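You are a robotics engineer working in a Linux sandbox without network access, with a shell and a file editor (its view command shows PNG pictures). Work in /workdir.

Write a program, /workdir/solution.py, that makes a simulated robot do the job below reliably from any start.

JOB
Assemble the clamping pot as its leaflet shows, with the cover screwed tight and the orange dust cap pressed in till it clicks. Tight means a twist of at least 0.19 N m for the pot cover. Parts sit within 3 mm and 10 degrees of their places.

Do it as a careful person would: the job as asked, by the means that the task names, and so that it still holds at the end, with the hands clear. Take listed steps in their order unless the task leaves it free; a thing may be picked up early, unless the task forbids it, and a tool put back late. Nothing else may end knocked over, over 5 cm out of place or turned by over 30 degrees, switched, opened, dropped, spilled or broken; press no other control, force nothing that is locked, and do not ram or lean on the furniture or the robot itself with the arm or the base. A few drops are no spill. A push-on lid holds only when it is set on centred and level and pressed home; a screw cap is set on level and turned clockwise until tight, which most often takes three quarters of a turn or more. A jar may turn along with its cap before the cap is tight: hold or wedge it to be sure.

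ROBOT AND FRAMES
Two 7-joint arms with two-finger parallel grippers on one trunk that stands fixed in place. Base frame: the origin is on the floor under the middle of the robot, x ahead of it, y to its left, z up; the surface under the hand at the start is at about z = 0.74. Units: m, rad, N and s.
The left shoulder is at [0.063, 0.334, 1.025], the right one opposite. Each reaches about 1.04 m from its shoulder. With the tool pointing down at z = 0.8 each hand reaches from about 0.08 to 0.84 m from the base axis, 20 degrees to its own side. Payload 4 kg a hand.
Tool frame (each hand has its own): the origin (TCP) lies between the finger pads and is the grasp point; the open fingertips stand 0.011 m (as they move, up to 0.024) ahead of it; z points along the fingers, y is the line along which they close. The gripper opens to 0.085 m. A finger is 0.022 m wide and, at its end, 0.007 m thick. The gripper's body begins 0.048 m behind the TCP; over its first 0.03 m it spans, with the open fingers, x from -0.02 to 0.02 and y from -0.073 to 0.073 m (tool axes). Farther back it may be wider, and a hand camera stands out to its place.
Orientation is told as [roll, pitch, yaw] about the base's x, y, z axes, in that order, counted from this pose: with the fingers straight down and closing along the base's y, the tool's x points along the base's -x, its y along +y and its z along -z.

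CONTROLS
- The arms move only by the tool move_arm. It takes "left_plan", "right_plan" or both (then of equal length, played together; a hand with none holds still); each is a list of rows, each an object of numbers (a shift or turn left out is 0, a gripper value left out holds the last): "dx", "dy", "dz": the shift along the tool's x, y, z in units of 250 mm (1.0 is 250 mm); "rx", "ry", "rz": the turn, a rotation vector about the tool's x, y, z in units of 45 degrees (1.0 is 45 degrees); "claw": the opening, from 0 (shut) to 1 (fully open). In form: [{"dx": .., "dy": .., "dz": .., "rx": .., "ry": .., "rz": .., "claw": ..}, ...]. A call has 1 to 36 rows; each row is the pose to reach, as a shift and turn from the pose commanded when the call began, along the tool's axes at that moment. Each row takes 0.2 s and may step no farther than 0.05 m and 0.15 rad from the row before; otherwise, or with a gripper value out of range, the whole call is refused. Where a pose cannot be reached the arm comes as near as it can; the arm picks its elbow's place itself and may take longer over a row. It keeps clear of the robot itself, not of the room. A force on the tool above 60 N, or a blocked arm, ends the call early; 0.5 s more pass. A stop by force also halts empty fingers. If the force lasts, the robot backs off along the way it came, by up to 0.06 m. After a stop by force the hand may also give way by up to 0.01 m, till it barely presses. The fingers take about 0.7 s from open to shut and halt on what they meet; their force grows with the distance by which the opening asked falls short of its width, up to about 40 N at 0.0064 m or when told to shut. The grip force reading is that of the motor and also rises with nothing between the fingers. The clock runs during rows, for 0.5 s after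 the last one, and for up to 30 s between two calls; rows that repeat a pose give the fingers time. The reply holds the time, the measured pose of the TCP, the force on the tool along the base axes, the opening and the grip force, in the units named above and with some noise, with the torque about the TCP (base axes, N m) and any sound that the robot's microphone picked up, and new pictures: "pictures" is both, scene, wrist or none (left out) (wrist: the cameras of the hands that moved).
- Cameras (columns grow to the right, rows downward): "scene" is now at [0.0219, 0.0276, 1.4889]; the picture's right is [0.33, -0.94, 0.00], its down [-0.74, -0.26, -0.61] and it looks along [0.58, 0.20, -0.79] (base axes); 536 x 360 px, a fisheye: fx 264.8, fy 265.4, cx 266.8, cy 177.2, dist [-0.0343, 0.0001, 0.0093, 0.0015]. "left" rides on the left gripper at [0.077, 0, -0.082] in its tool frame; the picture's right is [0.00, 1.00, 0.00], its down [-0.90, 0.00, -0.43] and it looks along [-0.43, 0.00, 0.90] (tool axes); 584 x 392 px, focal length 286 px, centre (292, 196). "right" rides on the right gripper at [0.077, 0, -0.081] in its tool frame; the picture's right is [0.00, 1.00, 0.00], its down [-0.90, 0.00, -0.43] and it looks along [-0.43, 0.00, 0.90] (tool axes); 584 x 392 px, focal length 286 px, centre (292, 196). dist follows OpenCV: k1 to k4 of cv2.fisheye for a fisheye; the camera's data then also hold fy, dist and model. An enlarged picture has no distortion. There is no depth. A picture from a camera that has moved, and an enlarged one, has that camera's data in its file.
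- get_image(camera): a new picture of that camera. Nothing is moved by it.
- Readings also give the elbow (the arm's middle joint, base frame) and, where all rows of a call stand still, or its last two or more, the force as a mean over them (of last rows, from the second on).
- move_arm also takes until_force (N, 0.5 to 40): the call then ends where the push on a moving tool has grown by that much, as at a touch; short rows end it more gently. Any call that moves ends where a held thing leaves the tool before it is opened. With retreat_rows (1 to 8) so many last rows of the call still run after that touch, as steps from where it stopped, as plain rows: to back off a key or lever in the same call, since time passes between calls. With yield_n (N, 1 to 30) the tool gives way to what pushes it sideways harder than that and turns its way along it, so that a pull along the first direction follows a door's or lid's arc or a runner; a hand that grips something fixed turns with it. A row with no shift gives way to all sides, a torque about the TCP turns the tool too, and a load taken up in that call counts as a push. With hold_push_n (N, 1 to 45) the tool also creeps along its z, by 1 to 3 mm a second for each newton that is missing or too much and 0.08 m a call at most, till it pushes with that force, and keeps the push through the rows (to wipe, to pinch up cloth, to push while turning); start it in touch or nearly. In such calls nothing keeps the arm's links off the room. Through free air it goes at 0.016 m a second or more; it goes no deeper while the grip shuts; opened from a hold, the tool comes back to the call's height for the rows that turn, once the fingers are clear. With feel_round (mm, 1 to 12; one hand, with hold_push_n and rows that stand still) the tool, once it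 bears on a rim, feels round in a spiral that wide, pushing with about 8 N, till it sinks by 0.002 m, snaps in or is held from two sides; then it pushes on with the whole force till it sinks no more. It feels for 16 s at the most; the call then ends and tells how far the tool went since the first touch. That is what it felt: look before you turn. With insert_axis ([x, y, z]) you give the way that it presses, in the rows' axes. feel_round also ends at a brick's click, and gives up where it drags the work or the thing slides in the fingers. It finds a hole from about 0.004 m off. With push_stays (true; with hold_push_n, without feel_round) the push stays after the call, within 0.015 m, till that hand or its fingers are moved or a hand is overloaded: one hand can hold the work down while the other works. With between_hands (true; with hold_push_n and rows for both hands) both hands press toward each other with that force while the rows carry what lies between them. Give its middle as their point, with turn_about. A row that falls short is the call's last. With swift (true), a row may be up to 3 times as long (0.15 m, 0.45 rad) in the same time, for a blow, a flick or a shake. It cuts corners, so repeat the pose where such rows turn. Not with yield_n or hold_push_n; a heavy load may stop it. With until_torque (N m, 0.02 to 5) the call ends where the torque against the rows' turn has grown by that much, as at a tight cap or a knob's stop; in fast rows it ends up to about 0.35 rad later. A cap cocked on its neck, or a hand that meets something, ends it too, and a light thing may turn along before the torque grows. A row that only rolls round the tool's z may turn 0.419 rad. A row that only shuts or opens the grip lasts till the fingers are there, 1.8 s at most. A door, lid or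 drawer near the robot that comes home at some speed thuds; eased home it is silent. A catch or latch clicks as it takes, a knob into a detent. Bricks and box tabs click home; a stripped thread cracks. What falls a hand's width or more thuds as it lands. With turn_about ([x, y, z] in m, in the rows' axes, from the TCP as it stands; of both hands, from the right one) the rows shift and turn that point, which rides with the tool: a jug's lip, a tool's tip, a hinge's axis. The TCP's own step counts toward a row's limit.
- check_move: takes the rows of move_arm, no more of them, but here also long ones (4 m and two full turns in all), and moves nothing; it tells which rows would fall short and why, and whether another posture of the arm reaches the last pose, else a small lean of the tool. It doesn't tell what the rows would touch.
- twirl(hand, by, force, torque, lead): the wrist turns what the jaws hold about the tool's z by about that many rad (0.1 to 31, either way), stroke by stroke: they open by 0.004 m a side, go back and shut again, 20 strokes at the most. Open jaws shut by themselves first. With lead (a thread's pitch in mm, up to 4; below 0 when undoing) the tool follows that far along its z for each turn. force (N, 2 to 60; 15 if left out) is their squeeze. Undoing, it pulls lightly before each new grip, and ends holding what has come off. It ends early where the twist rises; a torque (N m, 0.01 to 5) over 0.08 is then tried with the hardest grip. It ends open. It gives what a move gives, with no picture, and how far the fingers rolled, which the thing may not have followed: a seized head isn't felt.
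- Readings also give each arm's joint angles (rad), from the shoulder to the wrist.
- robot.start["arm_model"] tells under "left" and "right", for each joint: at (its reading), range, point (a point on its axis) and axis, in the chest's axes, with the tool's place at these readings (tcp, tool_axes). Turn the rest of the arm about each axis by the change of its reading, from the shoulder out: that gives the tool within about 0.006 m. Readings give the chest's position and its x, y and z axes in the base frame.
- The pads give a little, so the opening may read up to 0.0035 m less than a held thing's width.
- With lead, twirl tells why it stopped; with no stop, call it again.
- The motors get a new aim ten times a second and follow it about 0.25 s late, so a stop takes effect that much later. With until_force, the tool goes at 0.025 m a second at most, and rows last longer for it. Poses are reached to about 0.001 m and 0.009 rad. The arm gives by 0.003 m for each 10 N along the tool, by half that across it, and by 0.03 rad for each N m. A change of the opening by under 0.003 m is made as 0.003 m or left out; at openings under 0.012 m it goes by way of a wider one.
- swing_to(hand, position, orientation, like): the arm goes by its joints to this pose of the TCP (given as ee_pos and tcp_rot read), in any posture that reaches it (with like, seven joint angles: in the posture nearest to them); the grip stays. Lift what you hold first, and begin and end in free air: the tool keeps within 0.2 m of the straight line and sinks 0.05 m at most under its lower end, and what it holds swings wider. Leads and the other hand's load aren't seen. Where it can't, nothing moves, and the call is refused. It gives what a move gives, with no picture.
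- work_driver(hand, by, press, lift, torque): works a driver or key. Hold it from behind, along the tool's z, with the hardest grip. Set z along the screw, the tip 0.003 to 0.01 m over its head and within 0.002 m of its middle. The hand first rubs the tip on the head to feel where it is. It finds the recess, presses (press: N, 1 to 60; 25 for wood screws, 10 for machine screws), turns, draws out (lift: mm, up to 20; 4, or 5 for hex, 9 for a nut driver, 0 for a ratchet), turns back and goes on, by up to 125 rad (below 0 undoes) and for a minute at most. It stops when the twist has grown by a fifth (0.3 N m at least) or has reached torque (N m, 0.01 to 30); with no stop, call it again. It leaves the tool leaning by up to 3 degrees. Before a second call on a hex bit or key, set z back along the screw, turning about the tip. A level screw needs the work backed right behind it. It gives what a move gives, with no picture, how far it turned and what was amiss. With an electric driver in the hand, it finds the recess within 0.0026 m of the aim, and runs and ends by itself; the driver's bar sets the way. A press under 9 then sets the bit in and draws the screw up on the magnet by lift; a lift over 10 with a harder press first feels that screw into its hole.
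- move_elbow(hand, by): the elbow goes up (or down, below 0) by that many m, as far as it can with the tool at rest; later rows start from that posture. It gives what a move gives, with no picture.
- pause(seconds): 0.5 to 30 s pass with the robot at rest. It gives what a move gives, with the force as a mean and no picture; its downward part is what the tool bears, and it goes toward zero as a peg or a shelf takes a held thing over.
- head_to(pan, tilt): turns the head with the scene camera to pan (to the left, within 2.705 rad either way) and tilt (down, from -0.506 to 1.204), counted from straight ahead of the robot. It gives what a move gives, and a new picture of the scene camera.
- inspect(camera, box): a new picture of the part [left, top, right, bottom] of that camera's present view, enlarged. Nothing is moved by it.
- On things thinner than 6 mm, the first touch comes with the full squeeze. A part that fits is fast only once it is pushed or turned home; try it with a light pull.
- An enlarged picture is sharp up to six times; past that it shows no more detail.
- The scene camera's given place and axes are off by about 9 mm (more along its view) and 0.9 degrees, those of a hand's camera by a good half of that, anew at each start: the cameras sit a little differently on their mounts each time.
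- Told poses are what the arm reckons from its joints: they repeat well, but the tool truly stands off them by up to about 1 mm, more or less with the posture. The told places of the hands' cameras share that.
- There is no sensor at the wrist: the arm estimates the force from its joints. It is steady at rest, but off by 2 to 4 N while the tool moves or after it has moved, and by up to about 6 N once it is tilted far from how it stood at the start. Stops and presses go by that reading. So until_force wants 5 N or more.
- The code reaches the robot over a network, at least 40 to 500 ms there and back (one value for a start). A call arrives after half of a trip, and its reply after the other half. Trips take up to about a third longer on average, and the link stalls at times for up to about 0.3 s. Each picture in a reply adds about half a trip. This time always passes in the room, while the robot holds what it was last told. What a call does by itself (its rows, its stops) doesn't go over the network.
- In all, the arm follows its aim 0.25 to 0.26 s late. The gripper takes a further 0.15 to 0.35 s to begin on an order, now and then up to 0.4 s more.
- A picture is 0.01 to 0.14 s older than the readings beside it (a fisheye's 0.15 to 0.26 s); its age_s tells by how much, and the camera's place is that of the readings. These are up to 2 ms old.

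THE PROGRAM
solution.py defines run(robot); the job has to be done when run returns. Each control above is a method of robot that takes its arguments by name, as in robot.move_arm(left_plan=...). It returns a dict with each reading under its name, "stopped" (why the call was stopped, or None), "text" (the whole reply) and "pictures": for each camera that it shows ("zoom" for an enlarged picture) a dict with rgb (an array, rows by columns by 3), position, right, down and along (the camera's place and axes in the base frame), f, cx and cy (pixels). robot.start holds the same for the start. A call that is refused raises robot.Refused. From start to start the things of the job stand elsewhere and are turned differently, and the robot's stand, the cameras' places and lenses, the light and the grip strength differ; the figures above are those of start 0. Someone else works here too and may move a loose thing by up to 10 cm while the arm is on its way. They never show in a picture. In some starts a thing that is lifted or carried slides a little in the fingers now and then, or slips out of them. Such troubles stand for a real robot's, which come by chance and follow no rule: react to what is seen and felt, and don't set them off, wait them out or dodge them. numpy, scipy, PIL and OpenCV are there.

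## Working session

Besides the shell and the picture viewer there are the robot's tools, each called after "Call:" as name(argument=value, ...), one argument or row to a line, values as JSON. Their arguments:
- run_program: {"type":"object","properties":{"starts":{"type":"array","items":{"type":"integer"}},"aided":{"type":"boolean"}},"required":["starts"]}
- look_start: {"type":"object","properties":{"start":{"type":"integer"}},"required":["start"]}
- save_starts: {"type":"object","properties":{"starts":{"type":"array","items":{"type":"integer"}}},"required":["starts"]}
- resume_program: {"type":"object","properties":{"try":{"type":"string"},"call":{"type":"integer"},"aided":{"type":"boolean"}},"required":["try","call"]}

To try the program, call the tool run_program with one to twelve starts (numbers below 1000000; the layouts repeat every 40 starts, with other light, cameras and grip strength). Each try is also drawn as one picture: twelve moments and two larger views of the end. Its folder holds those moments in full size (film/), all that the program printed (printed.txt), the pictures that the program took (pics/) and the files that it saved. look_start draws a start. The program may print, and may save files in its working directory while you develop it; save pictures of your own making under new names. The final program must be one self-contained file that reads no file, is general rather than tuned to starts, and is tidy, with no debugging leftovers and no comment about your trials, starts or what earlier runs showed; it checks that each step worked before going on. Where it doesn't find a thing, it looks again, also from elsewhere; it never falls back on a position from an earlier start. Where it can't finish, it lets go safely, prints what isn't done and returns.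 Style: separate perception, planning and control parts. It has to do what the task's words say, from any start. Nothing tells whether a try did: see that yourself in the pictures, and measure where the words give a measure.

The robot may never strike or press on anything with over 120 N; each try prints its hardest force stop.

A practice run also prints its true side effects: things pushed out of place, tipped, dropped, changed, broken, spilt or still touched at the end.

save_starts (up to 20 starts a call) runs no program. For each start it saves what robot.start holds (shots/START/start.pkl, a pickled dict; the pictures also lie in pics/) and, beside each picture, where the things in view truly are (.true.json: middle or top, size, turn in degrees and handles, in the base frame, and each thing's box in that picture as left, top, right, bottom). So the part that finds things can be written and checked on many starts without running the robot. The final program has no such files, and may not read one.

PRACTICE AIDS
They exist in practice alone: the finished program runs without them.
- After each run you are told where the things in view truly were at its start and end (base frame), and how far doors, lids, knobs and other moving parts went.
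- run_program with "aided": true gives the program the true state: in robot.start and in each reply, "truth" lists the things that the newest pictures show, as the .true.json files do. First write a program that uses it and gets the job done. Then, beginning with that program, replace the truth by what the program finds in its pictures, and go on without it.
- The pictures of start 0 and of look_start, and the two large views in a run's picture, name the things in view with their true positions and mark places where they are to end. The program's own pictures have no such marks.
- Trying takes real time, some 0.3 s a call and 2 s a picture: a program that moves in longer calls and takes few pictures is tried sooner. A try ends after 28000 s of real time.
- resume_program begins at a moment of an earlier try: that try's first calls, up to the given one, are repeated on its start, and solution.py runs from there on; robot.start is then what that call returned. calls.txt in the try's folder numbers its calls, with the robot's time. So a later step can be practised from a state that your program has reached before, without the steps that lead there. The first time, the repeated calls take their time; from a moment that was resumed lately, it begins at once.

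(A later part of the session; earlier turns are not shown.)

View /workdir/v/a.png

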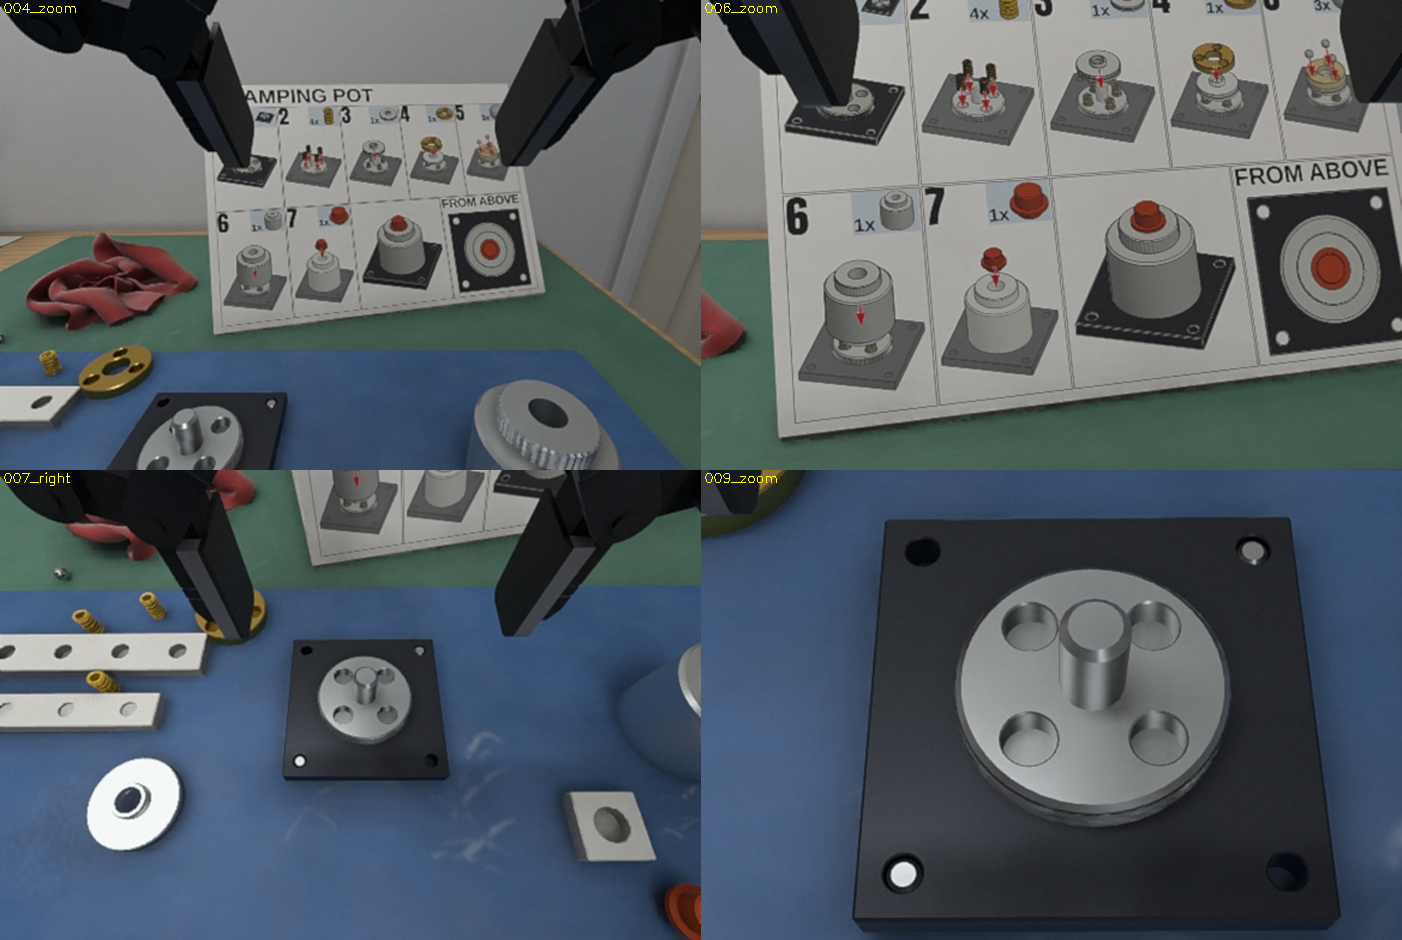

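View /workdir/v/b.png

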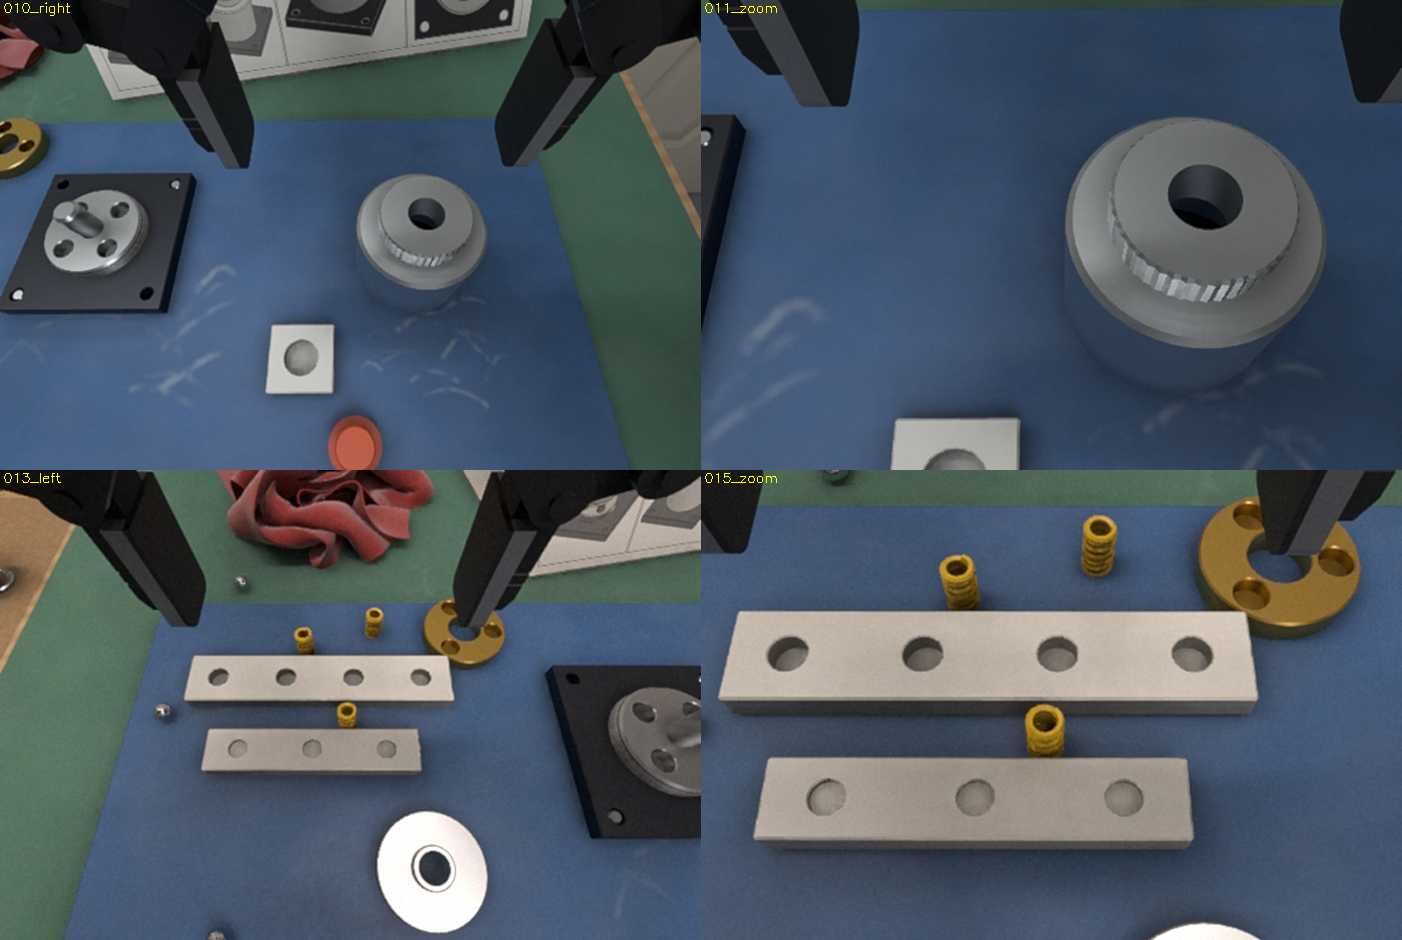

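```bash
cd /workdir; cat > dist.py <<'EOF'
import json, pickle, numpy as np
for s in range(20):
    things={}
    for c in ['scene','left','right']:
        d=json.load(open(f'shots/{s}/pics/000_{c}.true.json'))
        for t in d['things']:
            things[(t['name'],tuple(t['centre']))]=t
    st=pickle.load(open(f'shots/{s}/start.pkl','rb'))
    print('== start',s,'L',st['left_ee_pos'],'R',st['right_ee_pos'],'chest',st['chest position'], st['head pan, tilt'])
    by={}
    for (n,c),t in things.items(): by.setdefault(n,[]).append(t)
    for n in ['pot kit board','clamping pot base','die spring','pot piston','ball cage','steel ball','pot cover','dust cap']:
        print('  ',n[-8:], ' '.join(f"{t['centre']}"+(f"y{t['yaw']}" if n in('pot kit board','clamping pot base') else '')+(f" T{t['tilt']}" if t['tilt'] and n!='steel ball' else '') for t in by.get(n,[])), by[n][0]['size'] if n in by and s<3 else '')
    print('   other', [n for n in by if n not in ['pot kit board','clamping pot base','die spring','pot piston','ball cage','steel ball','pot cover','dust cap']])
EOF
python3 dist.py
```

```text
== start 0 L [0.472, 0.4125, 1.0831] R [0.4531, -0.0766, 1.0462] chest [-0.0001, -0.0, 1.0248] [0.34, 0.911]
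   it board [0.62, 0.02, 0.75]y-90.0 [0.676, 0.296, 0.02]
   pot base [0.65, 0.02, 0.772]y-90.0 [0.11, 0.11, 0.048]
   e spring [0.501, 0.261, 0.759] [0.666, 0.214, 0.759] [0.74, 0.195, 0.759] [0.723, 0.244, 0.759] [0.012, 0.012, 0.022]
   t piston [0.58, 0.169, 0.756] [0.056, 0.056, 0.017]
   all cage [0.736, 0.13, 0.753] [0.057, 0.057, 0.011]
   eel ball [0.672, 0.334, 0.754] [0.792, 0.302, 0.746] [0.547, 0.278, 0.754] [0.012, 0.012, 0.012]
   ot cover [0.633, -0.203, 0.783] [0.075, 0.075, 0.07]
   dust cap [0.518, -0.163, 0.759] [0.03, 0.03, 0.023]
   other ['sliding jaw', 'fixed jaw']
== start 1 L [0.4464, 0.1137, 1.0847] R [0.4757, -0.2638, 1.0681] chest [-0.0, 0.0, 1.0248] [-0.48, 0.791]
   it board [0.62, -0.18, 0.75]y-90.0 [0.676, 0.296, 0.02]
   pot base [0.65, -0.18, 0.772]y-90.0 [0.11, 0.11, 0.048]
   e spring [0.722, 0.129, 0.759] [0.639, 0.112, 0.759] [0.725, 0.076, 0.759] [0.642, 0.166, 0.751] [0.012, 0.012, 0.022]
   t piston [0.742, 0.007, 0.756] [0.056, 0.056, 0.017]
   all cage [0.597, -0.07, 0.753] [0.057, 0.057, 0.011]
   eel ball [0.654, -0.054, 0.754] [0.521, -0.031, 0.754] [0.73, -0.094, 0.754] [0.012, 0.012, 0.012]
   ot cover [0.481, -0.351, 0.783] [0.075, 0.075, 0.07]
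   dust cap [0.597, -0.308, 0.761] T12 [0.03, 0.03, 0.023]
   other []
== start 2 L [0.496, 0.2232, 1.0056] R [0.5287, -0.2556, 1.0021] chest [-0.0002, -0.0001, 1.0249] [-0.398, 1.171]
   it board [0.62, -0.18, 0.75]y-90.0 [0.676, 0.296, 0.02]
   pot base [0.65, -0.18, 0.772]y-90.0 [0.11, 0.11, 0.048]
   e spring [0.554, 0.154, 0.759] [0.727, 0.029, 0.759] [0.618, 0.047, 0.759] [0.614, 0.169, 0.751] [0.012, 0.012, 0.022]
   t piston [0.501, -0.047, 0.756] [0.056, 0.056, 0.017]
   all cage [0.701, 0.177, 0.75] T10 [0.057, 0.057, 0.011]
   eel ball [0.697, -0.082, 0.754] [0.763, 0.063, 0.754] [0.721, 0.102, 0.754] [0.012, 0.012, 0.012]
   ot cover [0.726, -0.438, 0.783] [0.075, 0.075, 0.07]
   dust cap [0.554, -0.282, 0.759] [0.03, 0.03, 0.023]
   other ['sliding jaw', 'fixed jaw', 'clamping knob']
== start 3 L [0.4831, 0.2493, 1.0046] R [0.5056, -0.2784, 0.9948] chest [0.0001, -0.0001, 1.0247] [0.162, 0.745]
   it board [0.57, -0.13, 0.75]y-90.0 
   pot base [0.6, -0.13, 0.772]y-90.0 
   e spring [0.615, 0.218, 0.751] [0.695, 0.074, 0.759] [0.558, -0.045, 0.759] [0.681, -0.052, 0.759] 
   t piston [0.528, 0.145, 0.756] 
   all cage [0.711, 0.208, 0.752] T14 
   eel ball [0.582, 0.181, 0.754] [0.477, -0.024, 0.754] [0.683, -0.018, 0.754] 
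   ot cover [0.644, -0.407, 0.783] 
   dust cap [0.562, -0.381, 0.759] 
   other ['sliding jaw', 'fixed jaw', 'clamping knob']
== start 4 L [0.5162, 0.3566, 1.0646] R [0.536, -0.0886, 1.0131] chest [-0.0, -0.0001, 1.0247] [-0.314, 1.023]
   it board [0.52, -0.03, 0.75]y-90.0 
   pot base [0.55, -0.03, 0.772]y-90.0 
   e spring [0.401, 0.256, 0.759] [0.539, 0.332, 0.751] [0.654, 0.058, 0.759] [0.481, 0.162, 0.759] 
   t piston [0.458, 0.27, 0.756] 
   all cage [0.607, 0.323, 0.751] T11 
   eel ball [0.49, 0.118, 0.754] [0.484, 0.134, 0.754] [0.587, 0.214, 0.766] 
   ot cover [0.392, -0.202, 0.783] 
   dust cap [0.602, -0.284, 0.759] 
   other ['leaflet', 'sliding jaw', 'clamping knob']
== start 5 L [0.4678, 0.2764, 1.0911] R [0.4418, -0.1258, 1.0821] chest [-0.0001, -0.0001, 1.0247] [0.082, 0.606]
   it board [0.57, -0.03, 0.75]y-90.0 
   pot base [0.6, -0.03, 0.772]y-90.0 
   e spring [0.71, 0.141, 0.759] [0.605, 0.046, 0.759] [0.453, 0.234, 0.759] [0.681, 0.228, 0.759] 
   t piston [0.518, 0.242, 0.756] 
   all cage [0.492, 0.093, 0.753] 
   eel ball [0.666, 0.284, 0.754] [0.644, 0.116, 0.758] [0.592, 0.096, 0.754] 
   ot cover [0.619, -0.309, 0.783] 
   dust cap [0.548, -0.189, 0.761] T11 
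   other ['sliding jaw']
== start 6 L [0.466, 0.2797, 1.0506] R [0.4555, -0.0658, 1.0879] chest [0.0, -0.0, 1.0249] [-0.084, 0.986]
   it board [0.62, 0.02, 0.75]y-90.0 
   pot base [0.65, 0.02, 0.772]y-90.0 
   e spring [0.62, 0.104, 0.759] [0.669, 0.298, 0.759] [0.68, 0.117, 0.759] [0.611, 0.235, 0.759] 
   t piston [0.513, 0.18, 0.756] 
   all cage [0.659, 0.374, 0.751] T10 
   eel ball [0.782, 0.319, 0.746] [0.564, 0.106, 0.754] [0.503, 0.252, 0.754] 
   ot cover [0.455, -0.107, 0.781] T9 
   dust cap [0.613, -0.255, 0.759] 
   other []
== start 7 L [0.5129, 0.1796, 1.0437] R [0.4232, -0.1807, 1.0808] chest [0.0, 0.0, 1.0249] [-0.618, 0.953]
   it board [0.67, -0.18, 0.75]y-90.0 
   pot base [0.7, -0.18, 0.772]y-90.0 
   e spring [0.736, 0.136, 0.759] [0.828, 0.118, 0.751] [0.65, 0.119, 0.759] [0.553, -0.057, 0.759] 
   t piston [0.559, 0.083, 0.756] 
   all cage [0.61, -0.035, 0.753] 
   eel ball [0.606, -0.055, 0.758] [0.707, -0.086, 0.754] [0.826, 0.052, 0.746] 
   ot cover [0.785, -0.415, 0.783] 
   dust cap [0.694, -0.363, 0.759] 
   other ['sliding jaw', 'fixed jaw']
== start 8 L [0.4702, 0.273, 1.0063] R [0.4446, -0.1165, 1.0703] chest [0.0, -0.0001, 1.0249] [0.316, 0.737]
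   it board [0.57, -0.08, 0.75]y-90.0 
   pot base [0.6, -0.08, 0.772]y-90.0 
   e spring [0.492, 0.249, 0.759] [0.479, 0.21, 0.759] [0.687, 0.224, 0.759] [0.611, 0.036, 0.759] 
   t piston [0.588, 0.255, 0.756] 
   all cage [0.723, 0.086, 0.752] T15 
   eel ball [0.707, 0.144, 0.754] [0.461, 0.158, 0.754] [0.475, 0.119, 0.754] 
   ot cover [0.461, -0.308, 0.783] 
   dust cap [0.682, -0.275, 0.759] 
   other ['sliding jaw', 'fixed jaw', 'clamping knob']
== start 9 L [0.4382, 0.1394, 1.0593] R [0.4797, -0.2551, 1.0464] chest [0.0002, -0.0001, 1.0247] [0.086, 0.913]
   it board [0.52, -0.18, 0.75]y-90.0 
   pot base [0.55, -0.18, 0.772]y-90.0 
   e spring [0.55, 0.143, 0.759] [0.597, 0.176, 0.751] [0.539, 0.108, 0.759] [0.419, 0.058, 0.759] 
   t piston [0.454, 0.14, 0.756] 
   all cage [0.486, -0.02, 0.753] 
   eel ball [0.628, -0.103, 0.754] [0.609, -0.065, 0.754] 
   ot cover [0.561, -0.286, 0.783] 
   dust cap [0.665, -0.326, 0.759] 
   other ['leaflet', 'sliding jaw', 'clamping knob', 'fixed jaw']
== start 10 L [0.4836, 0.2472, 1.0535] R [0.4889, -0.2374, 1.0562] chest [-0.0001, 0.0001, 1.025] [-0.291, 0.794]
   it board [0.62, -0.08, 0.75]y-90.0 
   pot base [0.65, -0.08, 0.772]y-90.0 
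   e spring [0.552, 0.094, 0.759] [0.649, 0.007, 0.759] [0.554, -0.003, 0.759] [0.551, 0.236, 0.759] 
   t piston [0.759, 0.131, 0.756] 
   all cage [0.552, 0.168, 0.753] 
   eel ball [0.707, 0.034, 0.754] [0.615, 0.021, 0.754] [0.617, 0.146, 0.754] 
   ot cover [0.565, -0.343, 0.783] 
   dust cap [0.653, -0.358, 0.759] 
   other ['sliding jaw']
== start 11 L [0.4658, 0.2804, 1.0652] R [0.4534, -0.0774, 1.0855] chest [-0.0001, -0.0001, 1.0251] [-0.168, 0.946]
   it board [0.52, 0.02, 0.75]y-90.0 
   pot base [0.55, 0.02, 0.772]y-90.0 
   e spring [0.458, 0.099, 0.759] [0.523, 0.286, 0.759] [0.474, 0.246, 0.759] [0.523, 0.26, 0.759] 
   t piston [0.496, 0.183, 0.756] 
   all cage [0.664, 0.137, 0.753] 
   eel ball [0.593, 0.328, 0.754] [0.541, 0.339, 0.754] [0.69, 0.212, 0.746] 
   ot cover [0.558, -0.106, 0.783] 
   dust cap [0.452, -0.21, 0.759] 
   other ['sliding jaw', 'clamping knob']
== start 12 L [0.5074, 0.3814, 1.0243] R [0.3743, -0.0373, 1.0559] chest [-0.0, 0.0001, 1.0248] [0.272, 0.998]
   it board [0.52, 0.02, 0.75]y-90.0 
   pot base [0.55, 0.02, 0.772]y-90.0 
   e spring [0.601, 0.341, 0.759] [0.562, 0.372, 0.751] [0.66, 0.373, 0.751] [0.627, 0.129, 0.759] 
   t piston [0.463, 0.337, 0.756] 
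   all cage [0.469, 0.138, 0.753] 
   eel ball [0.543, 0.104, 0.754] [0.613, 0.383, 0.746] 
   ot cover [0.571, -0.269, 0.783] 
   dust cap [0.639, -0.087, 0.759] 
   other ['sliding jaw', 'clamping knob', 'fixed jaw', 'aluminium billet']
== start 13 L [0.5546, 0.4609, 0.9964] R [0.4467, -0.1092, 1.0661] chest [0.0, 0.0001, 1.0247] [0.171, 0.977]
   it board  
   pot base [0.6, -0.03, 0.772]y-90.0 
   e spring [0.731, 0.298, 0.751] [0.737, 0.168, 0.751] [0.515, 0.282, 0.759] [0.738, 0.053, 0.746] T90 
   t piston [0.65, 0.336, 0.752] T8 
   all cage [0.474, 0.056, 0.753] 
   eel ball [0.713, 0.212, 0.754] [0.461, 0.213, 0.754] [0.534, 0.178, 0.754] 
   ot cover [0.59, -0.297, 0.783] 
   dust cap [0.57, -0.183, 0.759] 
   other ['sliding jaw', 'fixed jaw', 'clamping knob', 'aluminium billet']
== start 14 L [0.492, 0.3471, 1.0597] R [0.5225, -0.148, 0.991] chest [-0.0001, 0.0, 1.025] [0.04, 1.087]
   it board [0.57, -0.03, 0.75]y-90.0 
   pot base [0.6, -0.03, 0.772]y-90.0 
   e spring [0.695, 0.08, 0.759] [0.636, 0.065, 0.759] [0.606, 0.093, 0.759] [0.69, 0.287, 0.759] 
   t piston [0.49, 0.173, 0.756] 
   all cage [0.52, 0.082, 0.753] 
   eel ball [0.736, 0.19, 0.746] [0.654, 0.232, 0.766] [0.576, 0.336, 0.746] 
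   ot cover [0.425, -0.187, 0.783] 
   dust cap [0.542, -0.151, 0.761] T12 
   other ['sliding jaw', 'leaflet', 'fixed jaw']
== start 15 L [0.5291, 0.3692, 1.0136] R [0.4556, -0.0619, 1.0136] chest [0.0001, -0.0001, 1.0247] [-0.082, 0.689]
   it board [0.52, -0.03, 0.75]y-90.0 
   pot base [0.55, -0.03, 0.772]y-90.0 
   e spring [0.578, 0.335, 0.751] [0.682, 0.123, 0.746] T90 [0.486, 0.067, 0.759] [0.694, 0.237, 0.751] 
   t piston [0.667, 0.294, 0.756] 
   all cage [0.471, 0.254, 0.753] 
   eel ball [0.511, 0.134, 0.754] [0.543, 0.245, 0.766] [0.646, 0.241, 0.754] 
   ot cover [0.561, -0.261, 0.783] 
   dust cap [0.401, -0.193, 0.759] 
   other ['sliding jaw', 'clamping knob', 'fixed jaw']
== start 16 L [0.5156, 0.1732, 0.9981] R [0.441, -0.1308, 1.054] chest [0.0, 0.0, 1.0247] [0.147, 0.595]
   it board [0.57, -0.13, 0.75]y-90.0 
   pot base [0.6, -0.13, 0.772]y-90.0 
   e spring [0.483, -0.028, 0.759] [0.511, -0.042, 0.759] [0.739, 0.183, 0.746] T90 [0.654, -0.03, 0.759] 
   t piston [0.536, 0.166, 0.756] 
   all cage [0.631, 0.211, 0.753] T16 
   eel ball [0.568, 0.07, 0.754] [0.531, 0.096, 0.754] [0.682, 0.052, 0.754] 
   ot cover [0.666, -0.251, 0.783] 
   dust cap [0.544, -0.247, 0.759] 
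   other ['sliding jaw', 'clamping knob', 'fixed jaw']
== start 17 L [0.4943, 0.3561, 0.9911] R [0.3742, -0.0361, 1.0545] chest [0.0, 0.0, 1.0249] [0.428, 1.011]
   it board [0.52, -0.03, 0.75]y-90.0 
   pot base [0.55, -0.03, 0.772]y-90.0 
   e spring [0.504, 0.331, 0.746] T90 [0.523, 0.147, 0.759] [0.539, 0.05, 0.759] [0.563, 0.296, 0.759] 
   t piston [0.434, 0.208, 0.756] 
   all cage [0.466, 0.105, 0.753] 
   eel ball [0.543, 0.325, 0.746] [0.501, 0.173, 0.754] [0.442, 0.288, 0.754] 
   ot cover [0.398, -0.148, 0.783] 
   dust cap [0.644, -0.205, 0.759] 
   other ['sliding jaw', 'clamping knob', 'fixed jaw']
== start 18 L [0.5058, 0.4394, 1.024] R [0.3758, -0.0187, 1.0372] chest [0.0, -0.0002, 1.0249] [-0.422, 0.728]
   it board [0.52, -0.03, 0.75]y-90.0 
   pot base [0.55, -0.03, 0.772]y-90.0 
   e spring [0.595, 0.116, 0.763] [0.685, 0.137, 0.746] T90 [0.413, 0.292, 0.759] [0.514, 0.055, 0.759] 
   t piston [0.482, 0.269, 0.756] 
   all cage [0.416, 0.11, 0.753] 
   eel ball [0.485, 0.184, 0.754] [0.562, 0.276, 0.754] [0.542, 0.33, 0.746] 
   ot cover [0.565, -0.277, 0.783] 
   dust cap [0.395, -0.15, 0.759] 
   other ['sliding jaw', 'fixed jaw', 'clamping knob']
== start 19 L [0.5492, 0.4191, 1.0232] R [0.4552, -0.0642, 1.0907] chest [-0.0, -0.0, 1.0249] [0.099, 0.75]
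   it board  
   pot base [0.55, -0.03, 0.772]y-90.0 
   e spring [0.496, 0.293, 0.759] [0.654, 0.123, 0.759] [0.604, 0.282, 0.759] [0.652, 0.196, 0.759] 
   t piston [0.425, 0.211, 0.756] 
   all cage [0.402, 0.08, 0.753] 
   eel ball [0.63, 0.072, 0.754] [0.509, 0.191, 0.754] [0.549, 0.06, 0.754] 
   ot cover [0.536, -0.259, 0.783] 
   dust cap [0.379, -0.2, 0.759] 
   other ['sliding jaw', 'clamping knob', 'fixed jaw', 'aluminium billet']
```

```bash
cd /workdir; python3 - <<'EOF'
import pickle, cv2, numpy as np
ims=[]
for s in range(20):
    st=pickle.load(open(f'shots/{s}/start.pkl','rb'))
    im=cv2.cvtColor(st['pictures']['scene']['rgb'],cv2.COLOR_RGB2BGR)
    cv2.putText(im,str(s),(5,20),0,0.7,(0,255,255),2)
    ims.append(im[20:320,40:500])
M=np.vstack([np.hstack(ims[i*4:i*4+4]) for i in range(5)])
cv2.imwrite('v/a.png',M)
EOF
```

```text
(no output)
```

View /workdir/v/a.png

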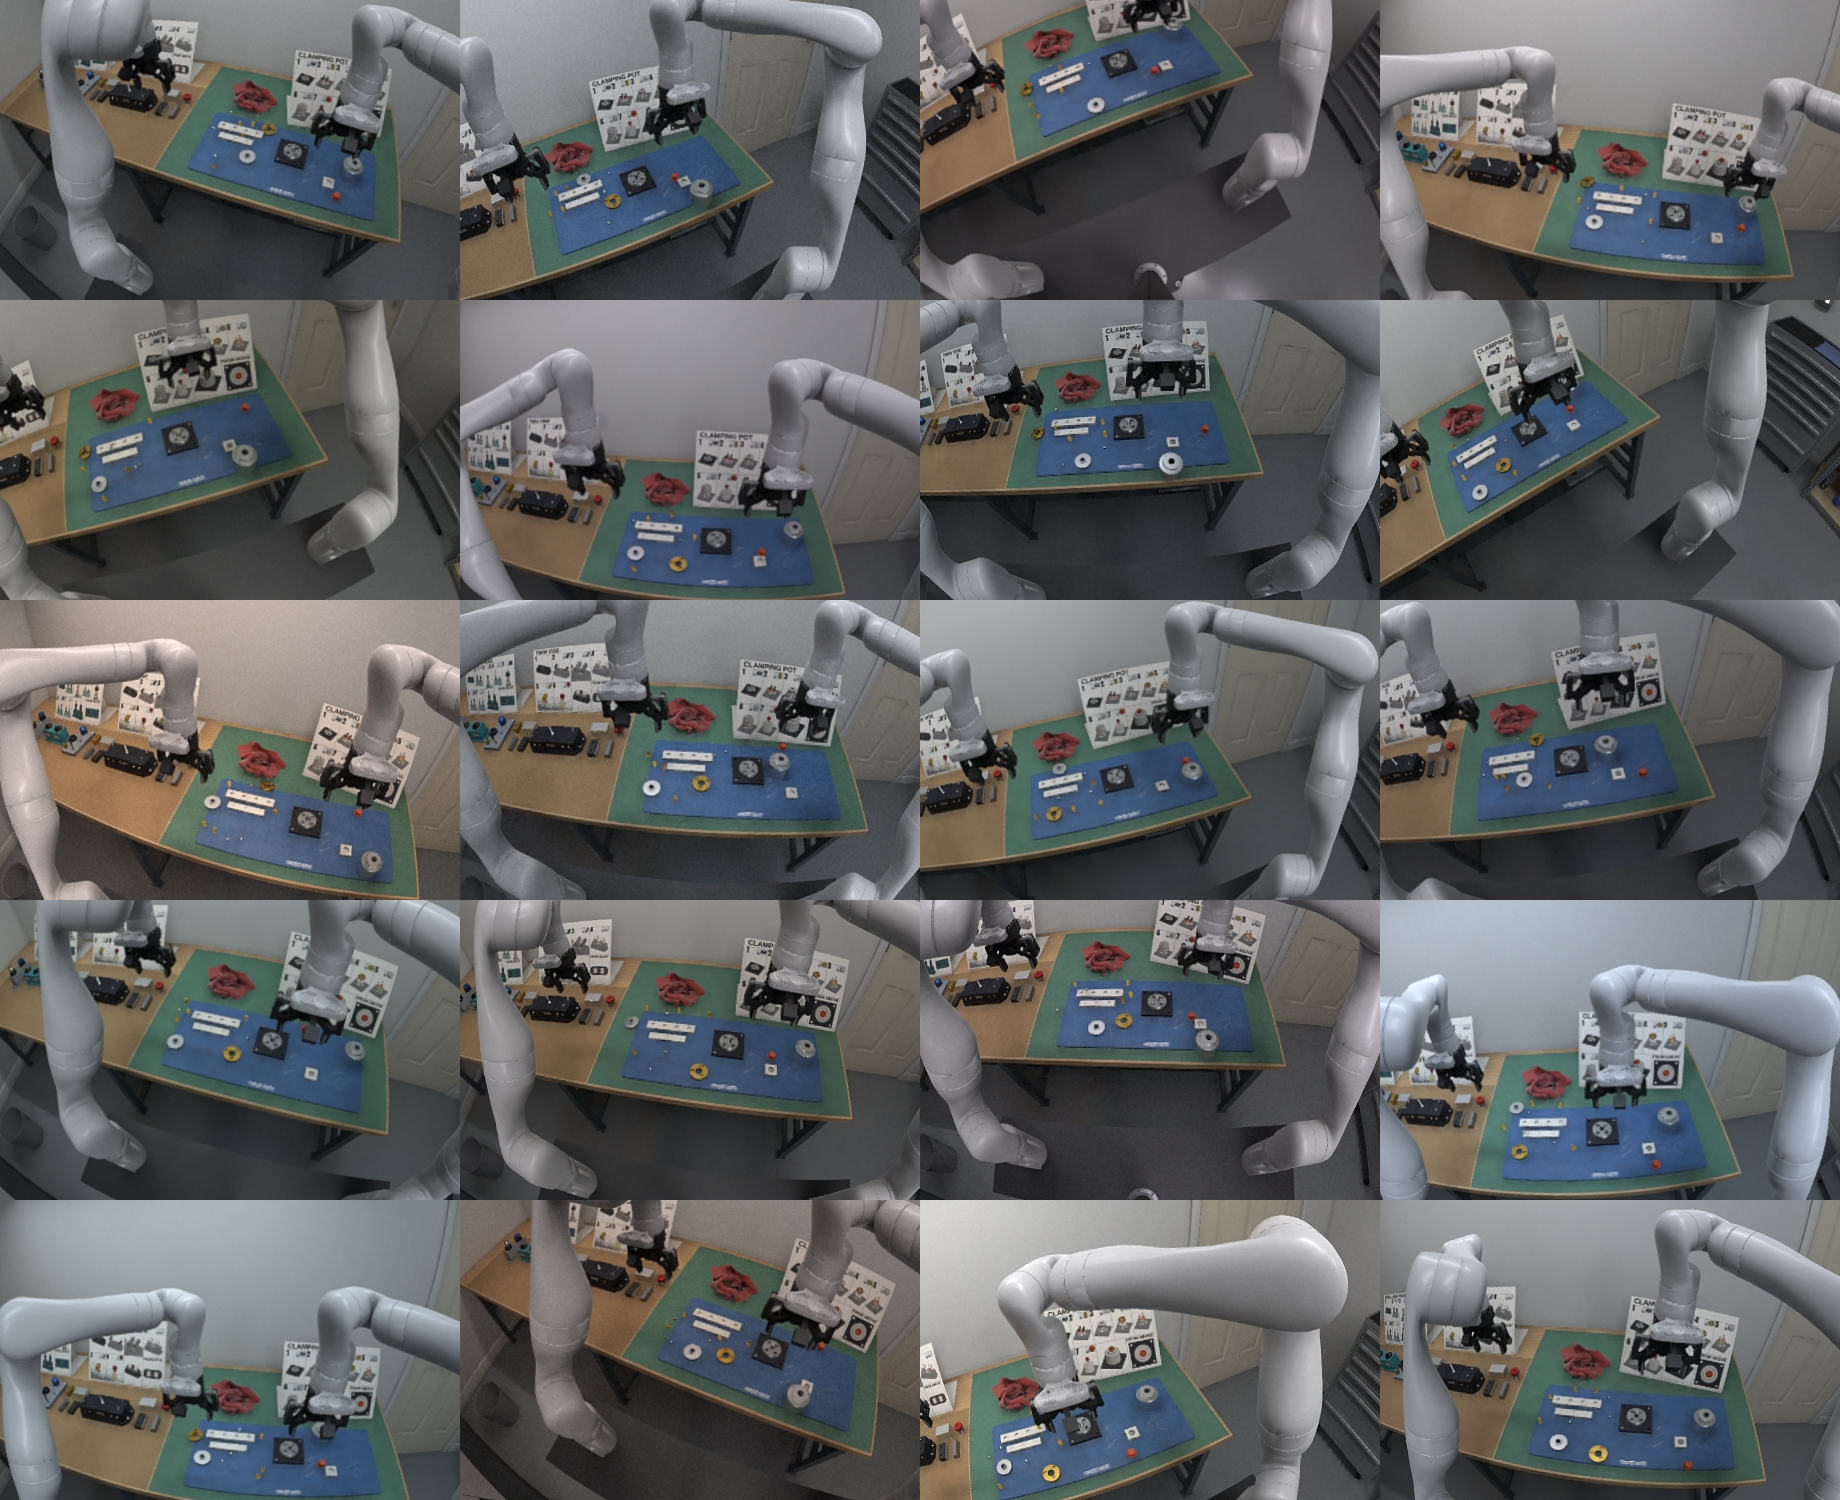

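```bash
cd /workdir; cat > lib_explore.py <<'EOF'
import numpy as np, cv2, pickle, time
from scipy.spatial.transform import Rotation as Rot
R0 = np.diag([-1.,1.,-1.])
def rot_of(rpy): return Rot.from_euler('xyz', rpy).as_matrix() @ R0
LOG=[]
def rec(tag,o):
    LOG.append((tag,o)); return o
def dump():
    pickle.dump(LOG,open('log.pkl','wb'))
def proj(pic,P):
    d=np.asarray(P,float)-pic['position']
    z=d@pic['along']
    return np.array([pic['cx']+pic['f']*(d@pic['right'])/z, pic['cy']+pic['f']*(d@pic['down'])/z])
class Arm:
    def __init__(s, robot, hand):
        s.r=robot; s.h=hand; s.o=robot.start
        s.p=np.array(robot.start[hand+'_ee_pos']); s.R=rot_of(robot.start[hand+'_tcp_rot'])
        pic=robot.start['pictures'].get(hand)
        if pic is not None:
            s.mp=s.R.T@(pic['position']-s.p); s.mR=s.R.T@np.array([pic['right'],pic['down'],pic['along']]).T
            s.f=pic['f']
        else:
            s.mp=np.array([.077,0,-.082]); s.mR=np.array([[0,1,0],[-.9026,0,-.4305],[-.4305,0,.9026]]).T; s.f=286
    def sync(s,o):
        s.o=o
        s.p=np.array(o[s.h+'_ee_pos']); s.R=rot_of(o[s.h+'_tcp_rot'])
    def go(s, p, rpy=None, claw=None, step=0.04, hold=1, R=None, say=True, **kw):
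        if R is None: R = s.R if rpy is None else rot_of(rpy)
        p=np.array(p,float)
        d = s.R.T@(p-s.p); rv = Rot.from_matrix(s.R.T@R).as_rotvec()
        n = int(max(1,np.ceil(np.linalg.norm(d)/step), np.ceil(np.linalg.norm(rv)/0.14)))
        rows=[]
        for i in range(1,n+1):
            a=d*i/n/0.25; b=rv*i/n/(np.pi/4)
            row=dict(dx=a[0],dy=a[1],dz=a[2],rx=b[0],ry=b[1],rz=b[2])
            if claw is not None: row['claw']=claw
            rows.append(row)
        rows+= [rows[-1]]*hold
        o=s.r.move_arm(**{s.h+'_plan':rows}, **kw)
        s.p=p; s.R=R; s.o=o
        if say: print(s.h, 'goal', np.round(p,4), 'got', o[s.h+'_ee_pos'], o[s.h+'_tcp_rot'], 'F',o[s.h+'_ft_force'],'w',o[s.h+'_width'],o[s.h+'_grip_force'], o['stopped'])
        if o['stopped']: s.sync(o)
        return o
    def zoom(s,P,k,tag):
        C=s.R@s.mR; c=s.p+s.R@s.mp
        d=C.T@(np.array(P)-c); u=292+s.f*d[0]/d[2]; v=196+s.f*d[1]/d[2]
        w,h=292/k,196/k
        u=np.clip(u,w,584-w); v=np.clip(v,h,392-h)
        return rec(tag,s.r.inspect(camera=s.h,box=[int(u-w),int(v-h),int(u+w),int(v+h)]))
    def view(s,P,dist,yaw,pitch=0,roll=0,**kw):
        R=rot_of([roll,pitch,yaw]); C=R@s.mR
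        c=np.array(P)-C[:,2]*dist
        return s.go(c-R@s.mp,R=R,**kw)
EOF
cat lib_explore.py > solution.py; cat >> solution.py <<'EOF'
def run(robot):
    rec('start',robot.start)
    R=Arm(robot,'right'); L=Arm(robot,'left')
    B=[0.65,0.02,0.772]
    for k,(d,yaw,pitch) in enumerate([(0.2,0,0),(0.2,0.9,0),(0.2,1.6,0),(0.2,2.4,0),(0.2,-0.6,0),(0.3,0,0),(0.17,0,0),(0.2,0,-0.4),(0.2,0.5,0.4),(0.18,0.5,-0.8)]):
        o=R.view(B,d,yaw,pitch); print(o['right_joint angles'])
        R.zoom(B,2.2*d/0.2,f'base{k}')
    # fingers
    R.go([0.5,-0.05,0.9],[0,0,0])
    for c in [1,0.6,0.3,0.14,0]:
        o=R.go([0.5,-0.05,0.9],claw=c,hold=4); rec(f'fing{c}',robot.inspect(camera='right',box=[146,196,438,392]))
    # small motion test
    p=np.array([0.55,-0.05,0.85])
    R.go(p,claw=1)
    for i in range(12):
        p=p+np.array([[0.0005,0,0],[0,0.0005,0],[-0.0003,-0.0003,0],[0,0,-0.001]][i%4]); R.go(p)
    for i in range(4):
        o=robot.pause(seconds=0.5); print(o['right_ee_pos'],o['right_tcp_rot'],o['right_ft_force'])
    # leaflet
    R.go([0.68,-0.15,0.95],[0,-0.8,0.2],pictures='wrist')
    for k,P in enumerate([[0.94,-0.02,0.92],[0.955,-0.1,0.92],[0.97,-0.18,0.92],[0.98,-0.24,0.92]]): R.zoom(P,3.5,f'leaf{k}')
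    R.go([0.6,-0.2,0.95],[0,0,0])
    for k,(yaw,pitch) in enumerate([(0,0),(0,-0.8)]):
        R.view([0.633,-0.203,0.80],0.22,yaw,pitch); R.zoom([0.633,-0.203,0.785],2,f'cover{k}')
    for k,(yaw,pitch) in enumerate([(0,0),(1.57,-0.85)]):
        R.view([0.518,-0.163,0.76],0.22,yaw,pitch); R.zoom([0.518,-0.163,0.76],5,f'cap{k}')
    R.go([0.45,-0.35,1.0],[0,0,0])
    for n,P,z in [('piston',[0.58,0.169,0.756],3.5),('cage',[0.736,0.13,0.753],3.5),('spring',[0.501,0.261,0.759],6),('ball',[0.547,0.278,0.754],6)]:
        for k,(yaw,pitch) in enumerate([(-0.3,0),(-0.8,-0.75)]):
            L.view(P,0.22 if k else 0.19,yaw,pitch); L.zoom(P,z,f'{n}{k}')
    dump()
EOF
```

```text
(no output)
```

Call:
run_program(
  starts=[0],
  aided=true,
)

```text
start 0: the program ran to its end; ended at 96 s after 79 calls; force stops 0; side effects: none; picture: runs/004_start0/film.png
truly, at the start (base frame, m): die spring middle [0.501, 0.261, 0.759], turned -99.0 degrees; die spring middle [0.666, 0.214, 0.759], turned -38.0 degrees; die spring middle [0.74, 0.195, 0.759], turned -88.0 degrees; die spring middle [0.723, 0.244, 0.759], turned -19.0 degrees; pot piston middle [0.58, 0.169, 0.756], turned 136.0 degrees; ball cage middle [0.736, 0.13, 0.753], turned 54.0 degrees; steel ball middle [0.672, 0.334, 0.754], turned -143.0 degrees; steel ball middle [0.792, 0.302, 0.746], turned 29.0 degrees; steel ball middle [0.547, 0.278, 0.754], turned 48.0 degrees; pot cover middle [0.633, -0.203, 0.783], turned -130.0 degrees; dust cap middle [0.518, -0.163, 0.759], turned 125.0 degrees; pot kit board middle [0.62, 0.02, 0.75], turned -90.0 degrees; clamping pot base middle [0.65, 0.02, 0.772], turned -90.0 degrees; sliding jaw middle [0.71, 0.528, 0.751], turned 92.0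 degrees; fixed jaw middle [0.71, 0.592, 0.751], turned 92.0 degrees
truly, at the end (base frame, m): die spring middle [0.501, 0.261, 0.759], turned -99.0 degrees; die spring middle [0.666, 0.214, 0.759], turned -38.0 degrees; pot piston middle [0.58, 0.169, 0.756], turned 136.0 degrees; ball cage middle [0.736, 0.13, 0.753], turned 54.0 degrees; steel ball middle [0.672, 0.334, 0.754], turned -143.0 degrees; steel ball middle [0.792, 0.302, 0.746], turned 29.0 degrees; steel ball middle [0.547, 0.278, 0.754], turned 48.0 degrees; pot cover middle [0.633, -0.203, 0.783], turned -130.0 degrees; dust cap middle [0.518, -0.163, 0.759], turned 125.0 degrees; sliding jaw middle [0.71, 0.528, 0.751], turned 92.0 degrees; fixed jaw middle [0.71, 0.592, 0.751], turned 92.0 degrees; pot kit board middle [0.62, 0.02, 0.75], turned -90.0 degrees; clamping knob middle [0.797, 0.508, 0.758], turned -90.0 degrees; clamping pot base middle [0.65, 0.02, 0.772], turned -90.0 degrees; aluminium billet middle [0.801, 0.59, 0.757], turned 2.0 degrees; towel middle [0.896, 0.245, 0.759], its own corners [[0.879, 0.236, 0.741], [0.837, 0.161, 0.752], [0.946, 0.16, 0.741], [0.981, 0.363, 0.741]], 25% lying open
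 w 0.0853 0.0 None
right goal [ 0.5509 -0.0491  0.848 ] got [0.5805, 0.0919, 0.8298] [0.012, 0.19, -1.654] F [-0.8, -0.3, -0.1] w 0.0853 0.0 None
right goal [ 0.5506 -0.0494  0.848 ] got [0.5805, 0.0919, 0.8299] [0.012, 0.19, -1.654] F [-0.9, -0.3, 0.0] w 0.0853 0.1 None
right goal [ 0.5506 -0.0494  0.847 ] got [0.5805, 0.0927, 0.8286] [0.012, 0.19, -1.654] F [-1.6, 0.2, 0.3] w 0.0853 0.1 None
[0.5805, 0.0926, 0.8286] [0.012, 0.19, -1.654] [-1.6, 0.2, 0.3]
[0.5805, 0.0926, 0.8286] [0.012, 0.19, -1.654] [-1.6, 0.2, 0.3]
[0.5805, 0.0926, 0.8287] [0.012, 0.19, -1.654] [-1.6, 0.2, 0.3]
[0.5805, 0.0926, 0.8286] [0.012, 0.19, -1.654] [-1.6, 0.2, 0.3]
right goal [ 0.68 -0.15  0.95] got [0.4669, -0.0445, 0.9056] [0.063, -0.621, -1.496] F [-1.5, 1.3, -0.1] w 0.0853 0.0 None
right goal [ 0.6  -0.2   0.95] got [0.4234, 0.038, 0.92] [0.012, 0.187, -1.651] F [-0.5, -0.8, 1.7] w 0.0853 0.1 None
right goal [ 0.6155 -0.2031  0.9172] got [0.4202, 0.0291, 0.8845] [0.012, 0.187, -1.651] F [-1.0, 0.3, 1.2] w 0.0853 0.1 None
right goal [ 0.5367 -0.2031  0.8691] got [0.4273, 0.1115, 0.8532] [0.012, -0.576, -1.667] F [-1.7, 0.8, 1.0] w 0.0853 0.2 None
right goal [ 0.5005 -0.1631  0.8772] got [0.4705, 0.1405, 0.8707] [0.012, 0.227, -1.656] F [-1.7, 1.1, 1.5] w 0.0853 0.1 None
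right goal [ 0.518  -0.2626  0.8242] got [0.3708, 0.1445, 0.8131] [0.34, -0.831, -0.34] F [-0.6, -0.7, 2.7] w 0.0853 0.1 None
right goal [ 0.45 -0.35  1.  ] got [0.2841, 0.178, 0.9994] [0.016, 0.231, -1.658] F [0.1, 1.4, 0.8] w 0.0853 0.1 None
left goal [0.5764 0.1702 0.8458] got [0.5766, 0.1697, 0.8451] [0.002, 0.003, -0.303] F [1.6, -1.5, 0.1] w 0.0853 0.0 None
left goal [0.516  0.2349 0.8302] got [0.5158, 0.2345, 0.8302] [-0.004, -0.749, -0.801] F [0.5, -0.2, -0.7] w 0.0853 0.1 None
left goal [0.7324 0.1312 0.8428] got [0.7318, 0.1306, 0.8426] [-0.005, 0.001, -0.306] F [0.1, -0.7, -1.4] w 0.0853 0.1 None
left goal [0.672  0.1959 0.8272] got [0.6715, 0.1956, 0.8277] [0.002, -0.748, -0.803] F [-0.5, -1.3, 0.9] w 0.0853 0.0 None
left goal [0.4974 0.2622 0.8488] got [0.497, 0.2625, 0.8495] [0.002, 0.0, -0.299] F [1.2, -1.9, 1.2] w 0.0853 0.1 None
left goal [0.437  0.3269 0.8332] got [0.4369, 0.3272, 0.8336] [0.002, -0.752, -0.806] F [-1.0, -1.1, 0.1] w 0.0853 0.0 None
left goal [0.5434 0.2792 0.8438] got [0.5432, 0.2783, 0.8434] [-0.002, 0.005, -0.298] F [-1.2, -1.5, 2.8] w 0.0853 0.0 None
left goal [0.483  0.3439 0.8282] got [0.4828, 0.3439, 0.8285] [0.0, -0.749, -0.801] F [-1.0, 0.2, 1.1] w 0.0853 0.0 None
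```

```bash
cd /workdir; head -32 runs/004_start0/printed.txt | cut -c1-200; python3 - <<'EOF'
import pickle
L=pickle.load(open('runs/004_start0/log.pkl','rb'))
print([t for t,o in L]); print(L[1][1].keys()); print(L[1][1]['text'])
EOF
```

```text
right goal [0.6411 0.02   0.8711] got [0.6414, 0.0197, 0.8715] [0.0, 0.0, 0.0] F [-0.5, 0.0, 1.7] w 0.0853 0.1 None
[0.463, 1.08, -0.279, 0.656, 0.248, 1.426, 2.508]
right goal [0.6445 0.013  0.8711] got [0.6441, 0.0127, 0.871] [0.002, -0.004, 0.857] F [-0.4, 1.8, 0.5] w 0.0853 0.0 None
[0.271, 1.414, -1.778, 0.656, 1.639, 1.817, 3.065]
right goal [0.6503 0.0111 0.8711] got [0.6439, 0.0122, 0.8706] [0.0, -0.005, 0.858] F [-1.8, 1.5, 2.3] w 0.0853 0.1 None
[0.271, 1.428, -1.826, 0.661, 1.684, 1.834, 3.063]
right goal [0.6566 0.014  0.8711] got [0.6433, 0.0107, 0.8706] [0.0, -0.003, 0.858] F [0.5, 1.4, 2.0] w 0.0853 0.1 None
[0.267, 1.429, -1.826, 0.668, 1.682, 1.836, 3.061]
right goal [0.6426 0.025  0.8711] got [0.6542, 0.0258, 0.8706] [0.005, 0.005, -2.138] F [-1.3, 0.0, -0.9] w 0.0853 0.0 None
[0.337, 1.417, -1.812, 0.529, 1.707, 1.819, 0.138]
right goal [0.598  0.0197 0.9614] got [0.6471, 0.0591, 0.9424] [0.014, 0.01, -1.662] F [-1.4, -0.5, 0.7] w 0.0853 0.1 None
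[0.583, 1.278, -1.726, 0.047, 1.712, 1.855, 0.848]
right goal [0.654  0.02   0.8441] got [0.6431, 0.0043, 0.8242] [0.014, 0.012, -1.662] F [-0.4, 1.1, 0.2] w 0.0853 0.0 None
[0.206, 1.485, -1.761, 0.794, 1.651, 1.749, 0.482]
right goal [0.6032 0.02   0.8598] got [0.6446, 0.033, 0.8335] [0.017, -0.213, -1.66] F [-1.1, -1.1, 0.5] w 0.0853 0.0 None
[0.597, 1.436, -1.592, 0.119, 1.742, 1.845, 0.801]
right goal [0.6767 0.0345 0.8668] got [0.6531, -0.0424, 0.8266] [0.12, 0.555, -1.105] F [0.1, 0.2, 1.6] w 0.0853 0.0 None
[-0.148, 1.665, -2.004, 0.969, 1.417, 1.566, 1.182]
right goal [ 0.5987 -0.008   0.8283] got [0.618, 0.0455, 0.8031] [0.124, -0.64, -1.239] F [-1.9, 1.3, 0.0] w 0.0853 0.1 None
[0.654, 1.501, -1.342, 0.525, 1.881, 1.887, 0.855]
right goal [ 0.5  -0.05  0.9 ] got [0.5828, 0.1323, 0.8903] [0.017, 0.185, -1.655] F [0.3, -0.6, 1.1] w 0.0853 0.0 None
right goal [ 0.5  -0.05  0.9 ] got [0.5829, 0.1323, 0.8903] [0.017, 0.185, -1.655] F [0.3, -0.6, 1.1] w 0.0853 0.1 None
right goal [ 0.5  -0.05  0.9 ] got [0.5829, 0.1323, 0.8903] [0.017, 0.185, -1.655] F [0.3, -0.6, 1.1] w 0.0512 0.0 None
right goal [ 0.5  -0.05  0.9 ] got [0.5829, 0.1323, 0.8903] [0.017, 0.185, -1.655] F [0.3, -0.6, 1.1] w 0.0251 0.0 None
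right goal [ 0.5  -0.05  0.9 ] got [0.5829, 0.1323, 0.8903] [0.017, 0.185, -1.655] F [0.3, -0.6, 1.1] w 0.0121 0.2 None
right goal [ 0.5  -0.05  0.9 ] got [0.5829, 0.1323, 0.8903] [0.017, 0.185, -1.655] F [0.2, -0.6, 1.1] w 0.0 30.2 None
right goal [ 0.55 -0.05  0.85] got [0.5794, 0.0924, 0.832] [0.014, 0.191, -1.655] F [0.0, 0.6, 0.6] w 0.0856 0.1 None
right goal [ 0.5505 -0.05    0.85  ] got [0.5798, 0.0918, 0.8319] [0.012, 0.19, -1.654] F [-1.3, 0.8, 1.3] w 0.0853 0.1 None
right goal [ 0.5505 -0.0495  0.85  ] got [0.5808, 0.092, 0.8317] [0.012, 0.19, -1.654] F [-2.2, 0.7, 0.2] w 0.0853 0.0 None
right goal [ 0.5502 -0.0498  0.85  ] got [0.5809, 0.092, 0.8318] [0.012, 0.19, -1.654] F [-2.2, 0.7, 0.2] w 0.0853 0.2 None
right goal [ 0.5502 -0.0498  0.849 ] got [0.5803, 0.0928, 0.8317] [0.012, 0.19, -1.654] F [-1.5, 0.9, 0.9] w 0.0853 0.0 None
right goal [ 0.5507 -0.0498  0.849 ] got [0.5797, 0.0915, 0.8309] [0.012, 0.19, -1.654] F [-0.7, 0.4, 1.2] w 0.0853 0.1 None
['start', 'base0', 'base1', 'base2', 'base3', 'base4', 'base5', 'base6', 'base7', 'base8', 'base9', 'fing1', 'fing0.6', 'fing0.3', 'fing0.14', 'fing0', 'leaf0', 'leaf1', 'leaf2', 'leaf3', 'cover0', 'cover1', 'cap0', 'cap1', 'piston0', 'piston1', 'cage0', 'cage1', 'spring0', 'spring1', 'ball0', 'ball1']
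dict_keys(['stopped', 'text', '2.19 times; it has an f, cx and cy of its own', 'truth', 'pictures'])
2.19 times; it has an f, cx and cy of its own
```

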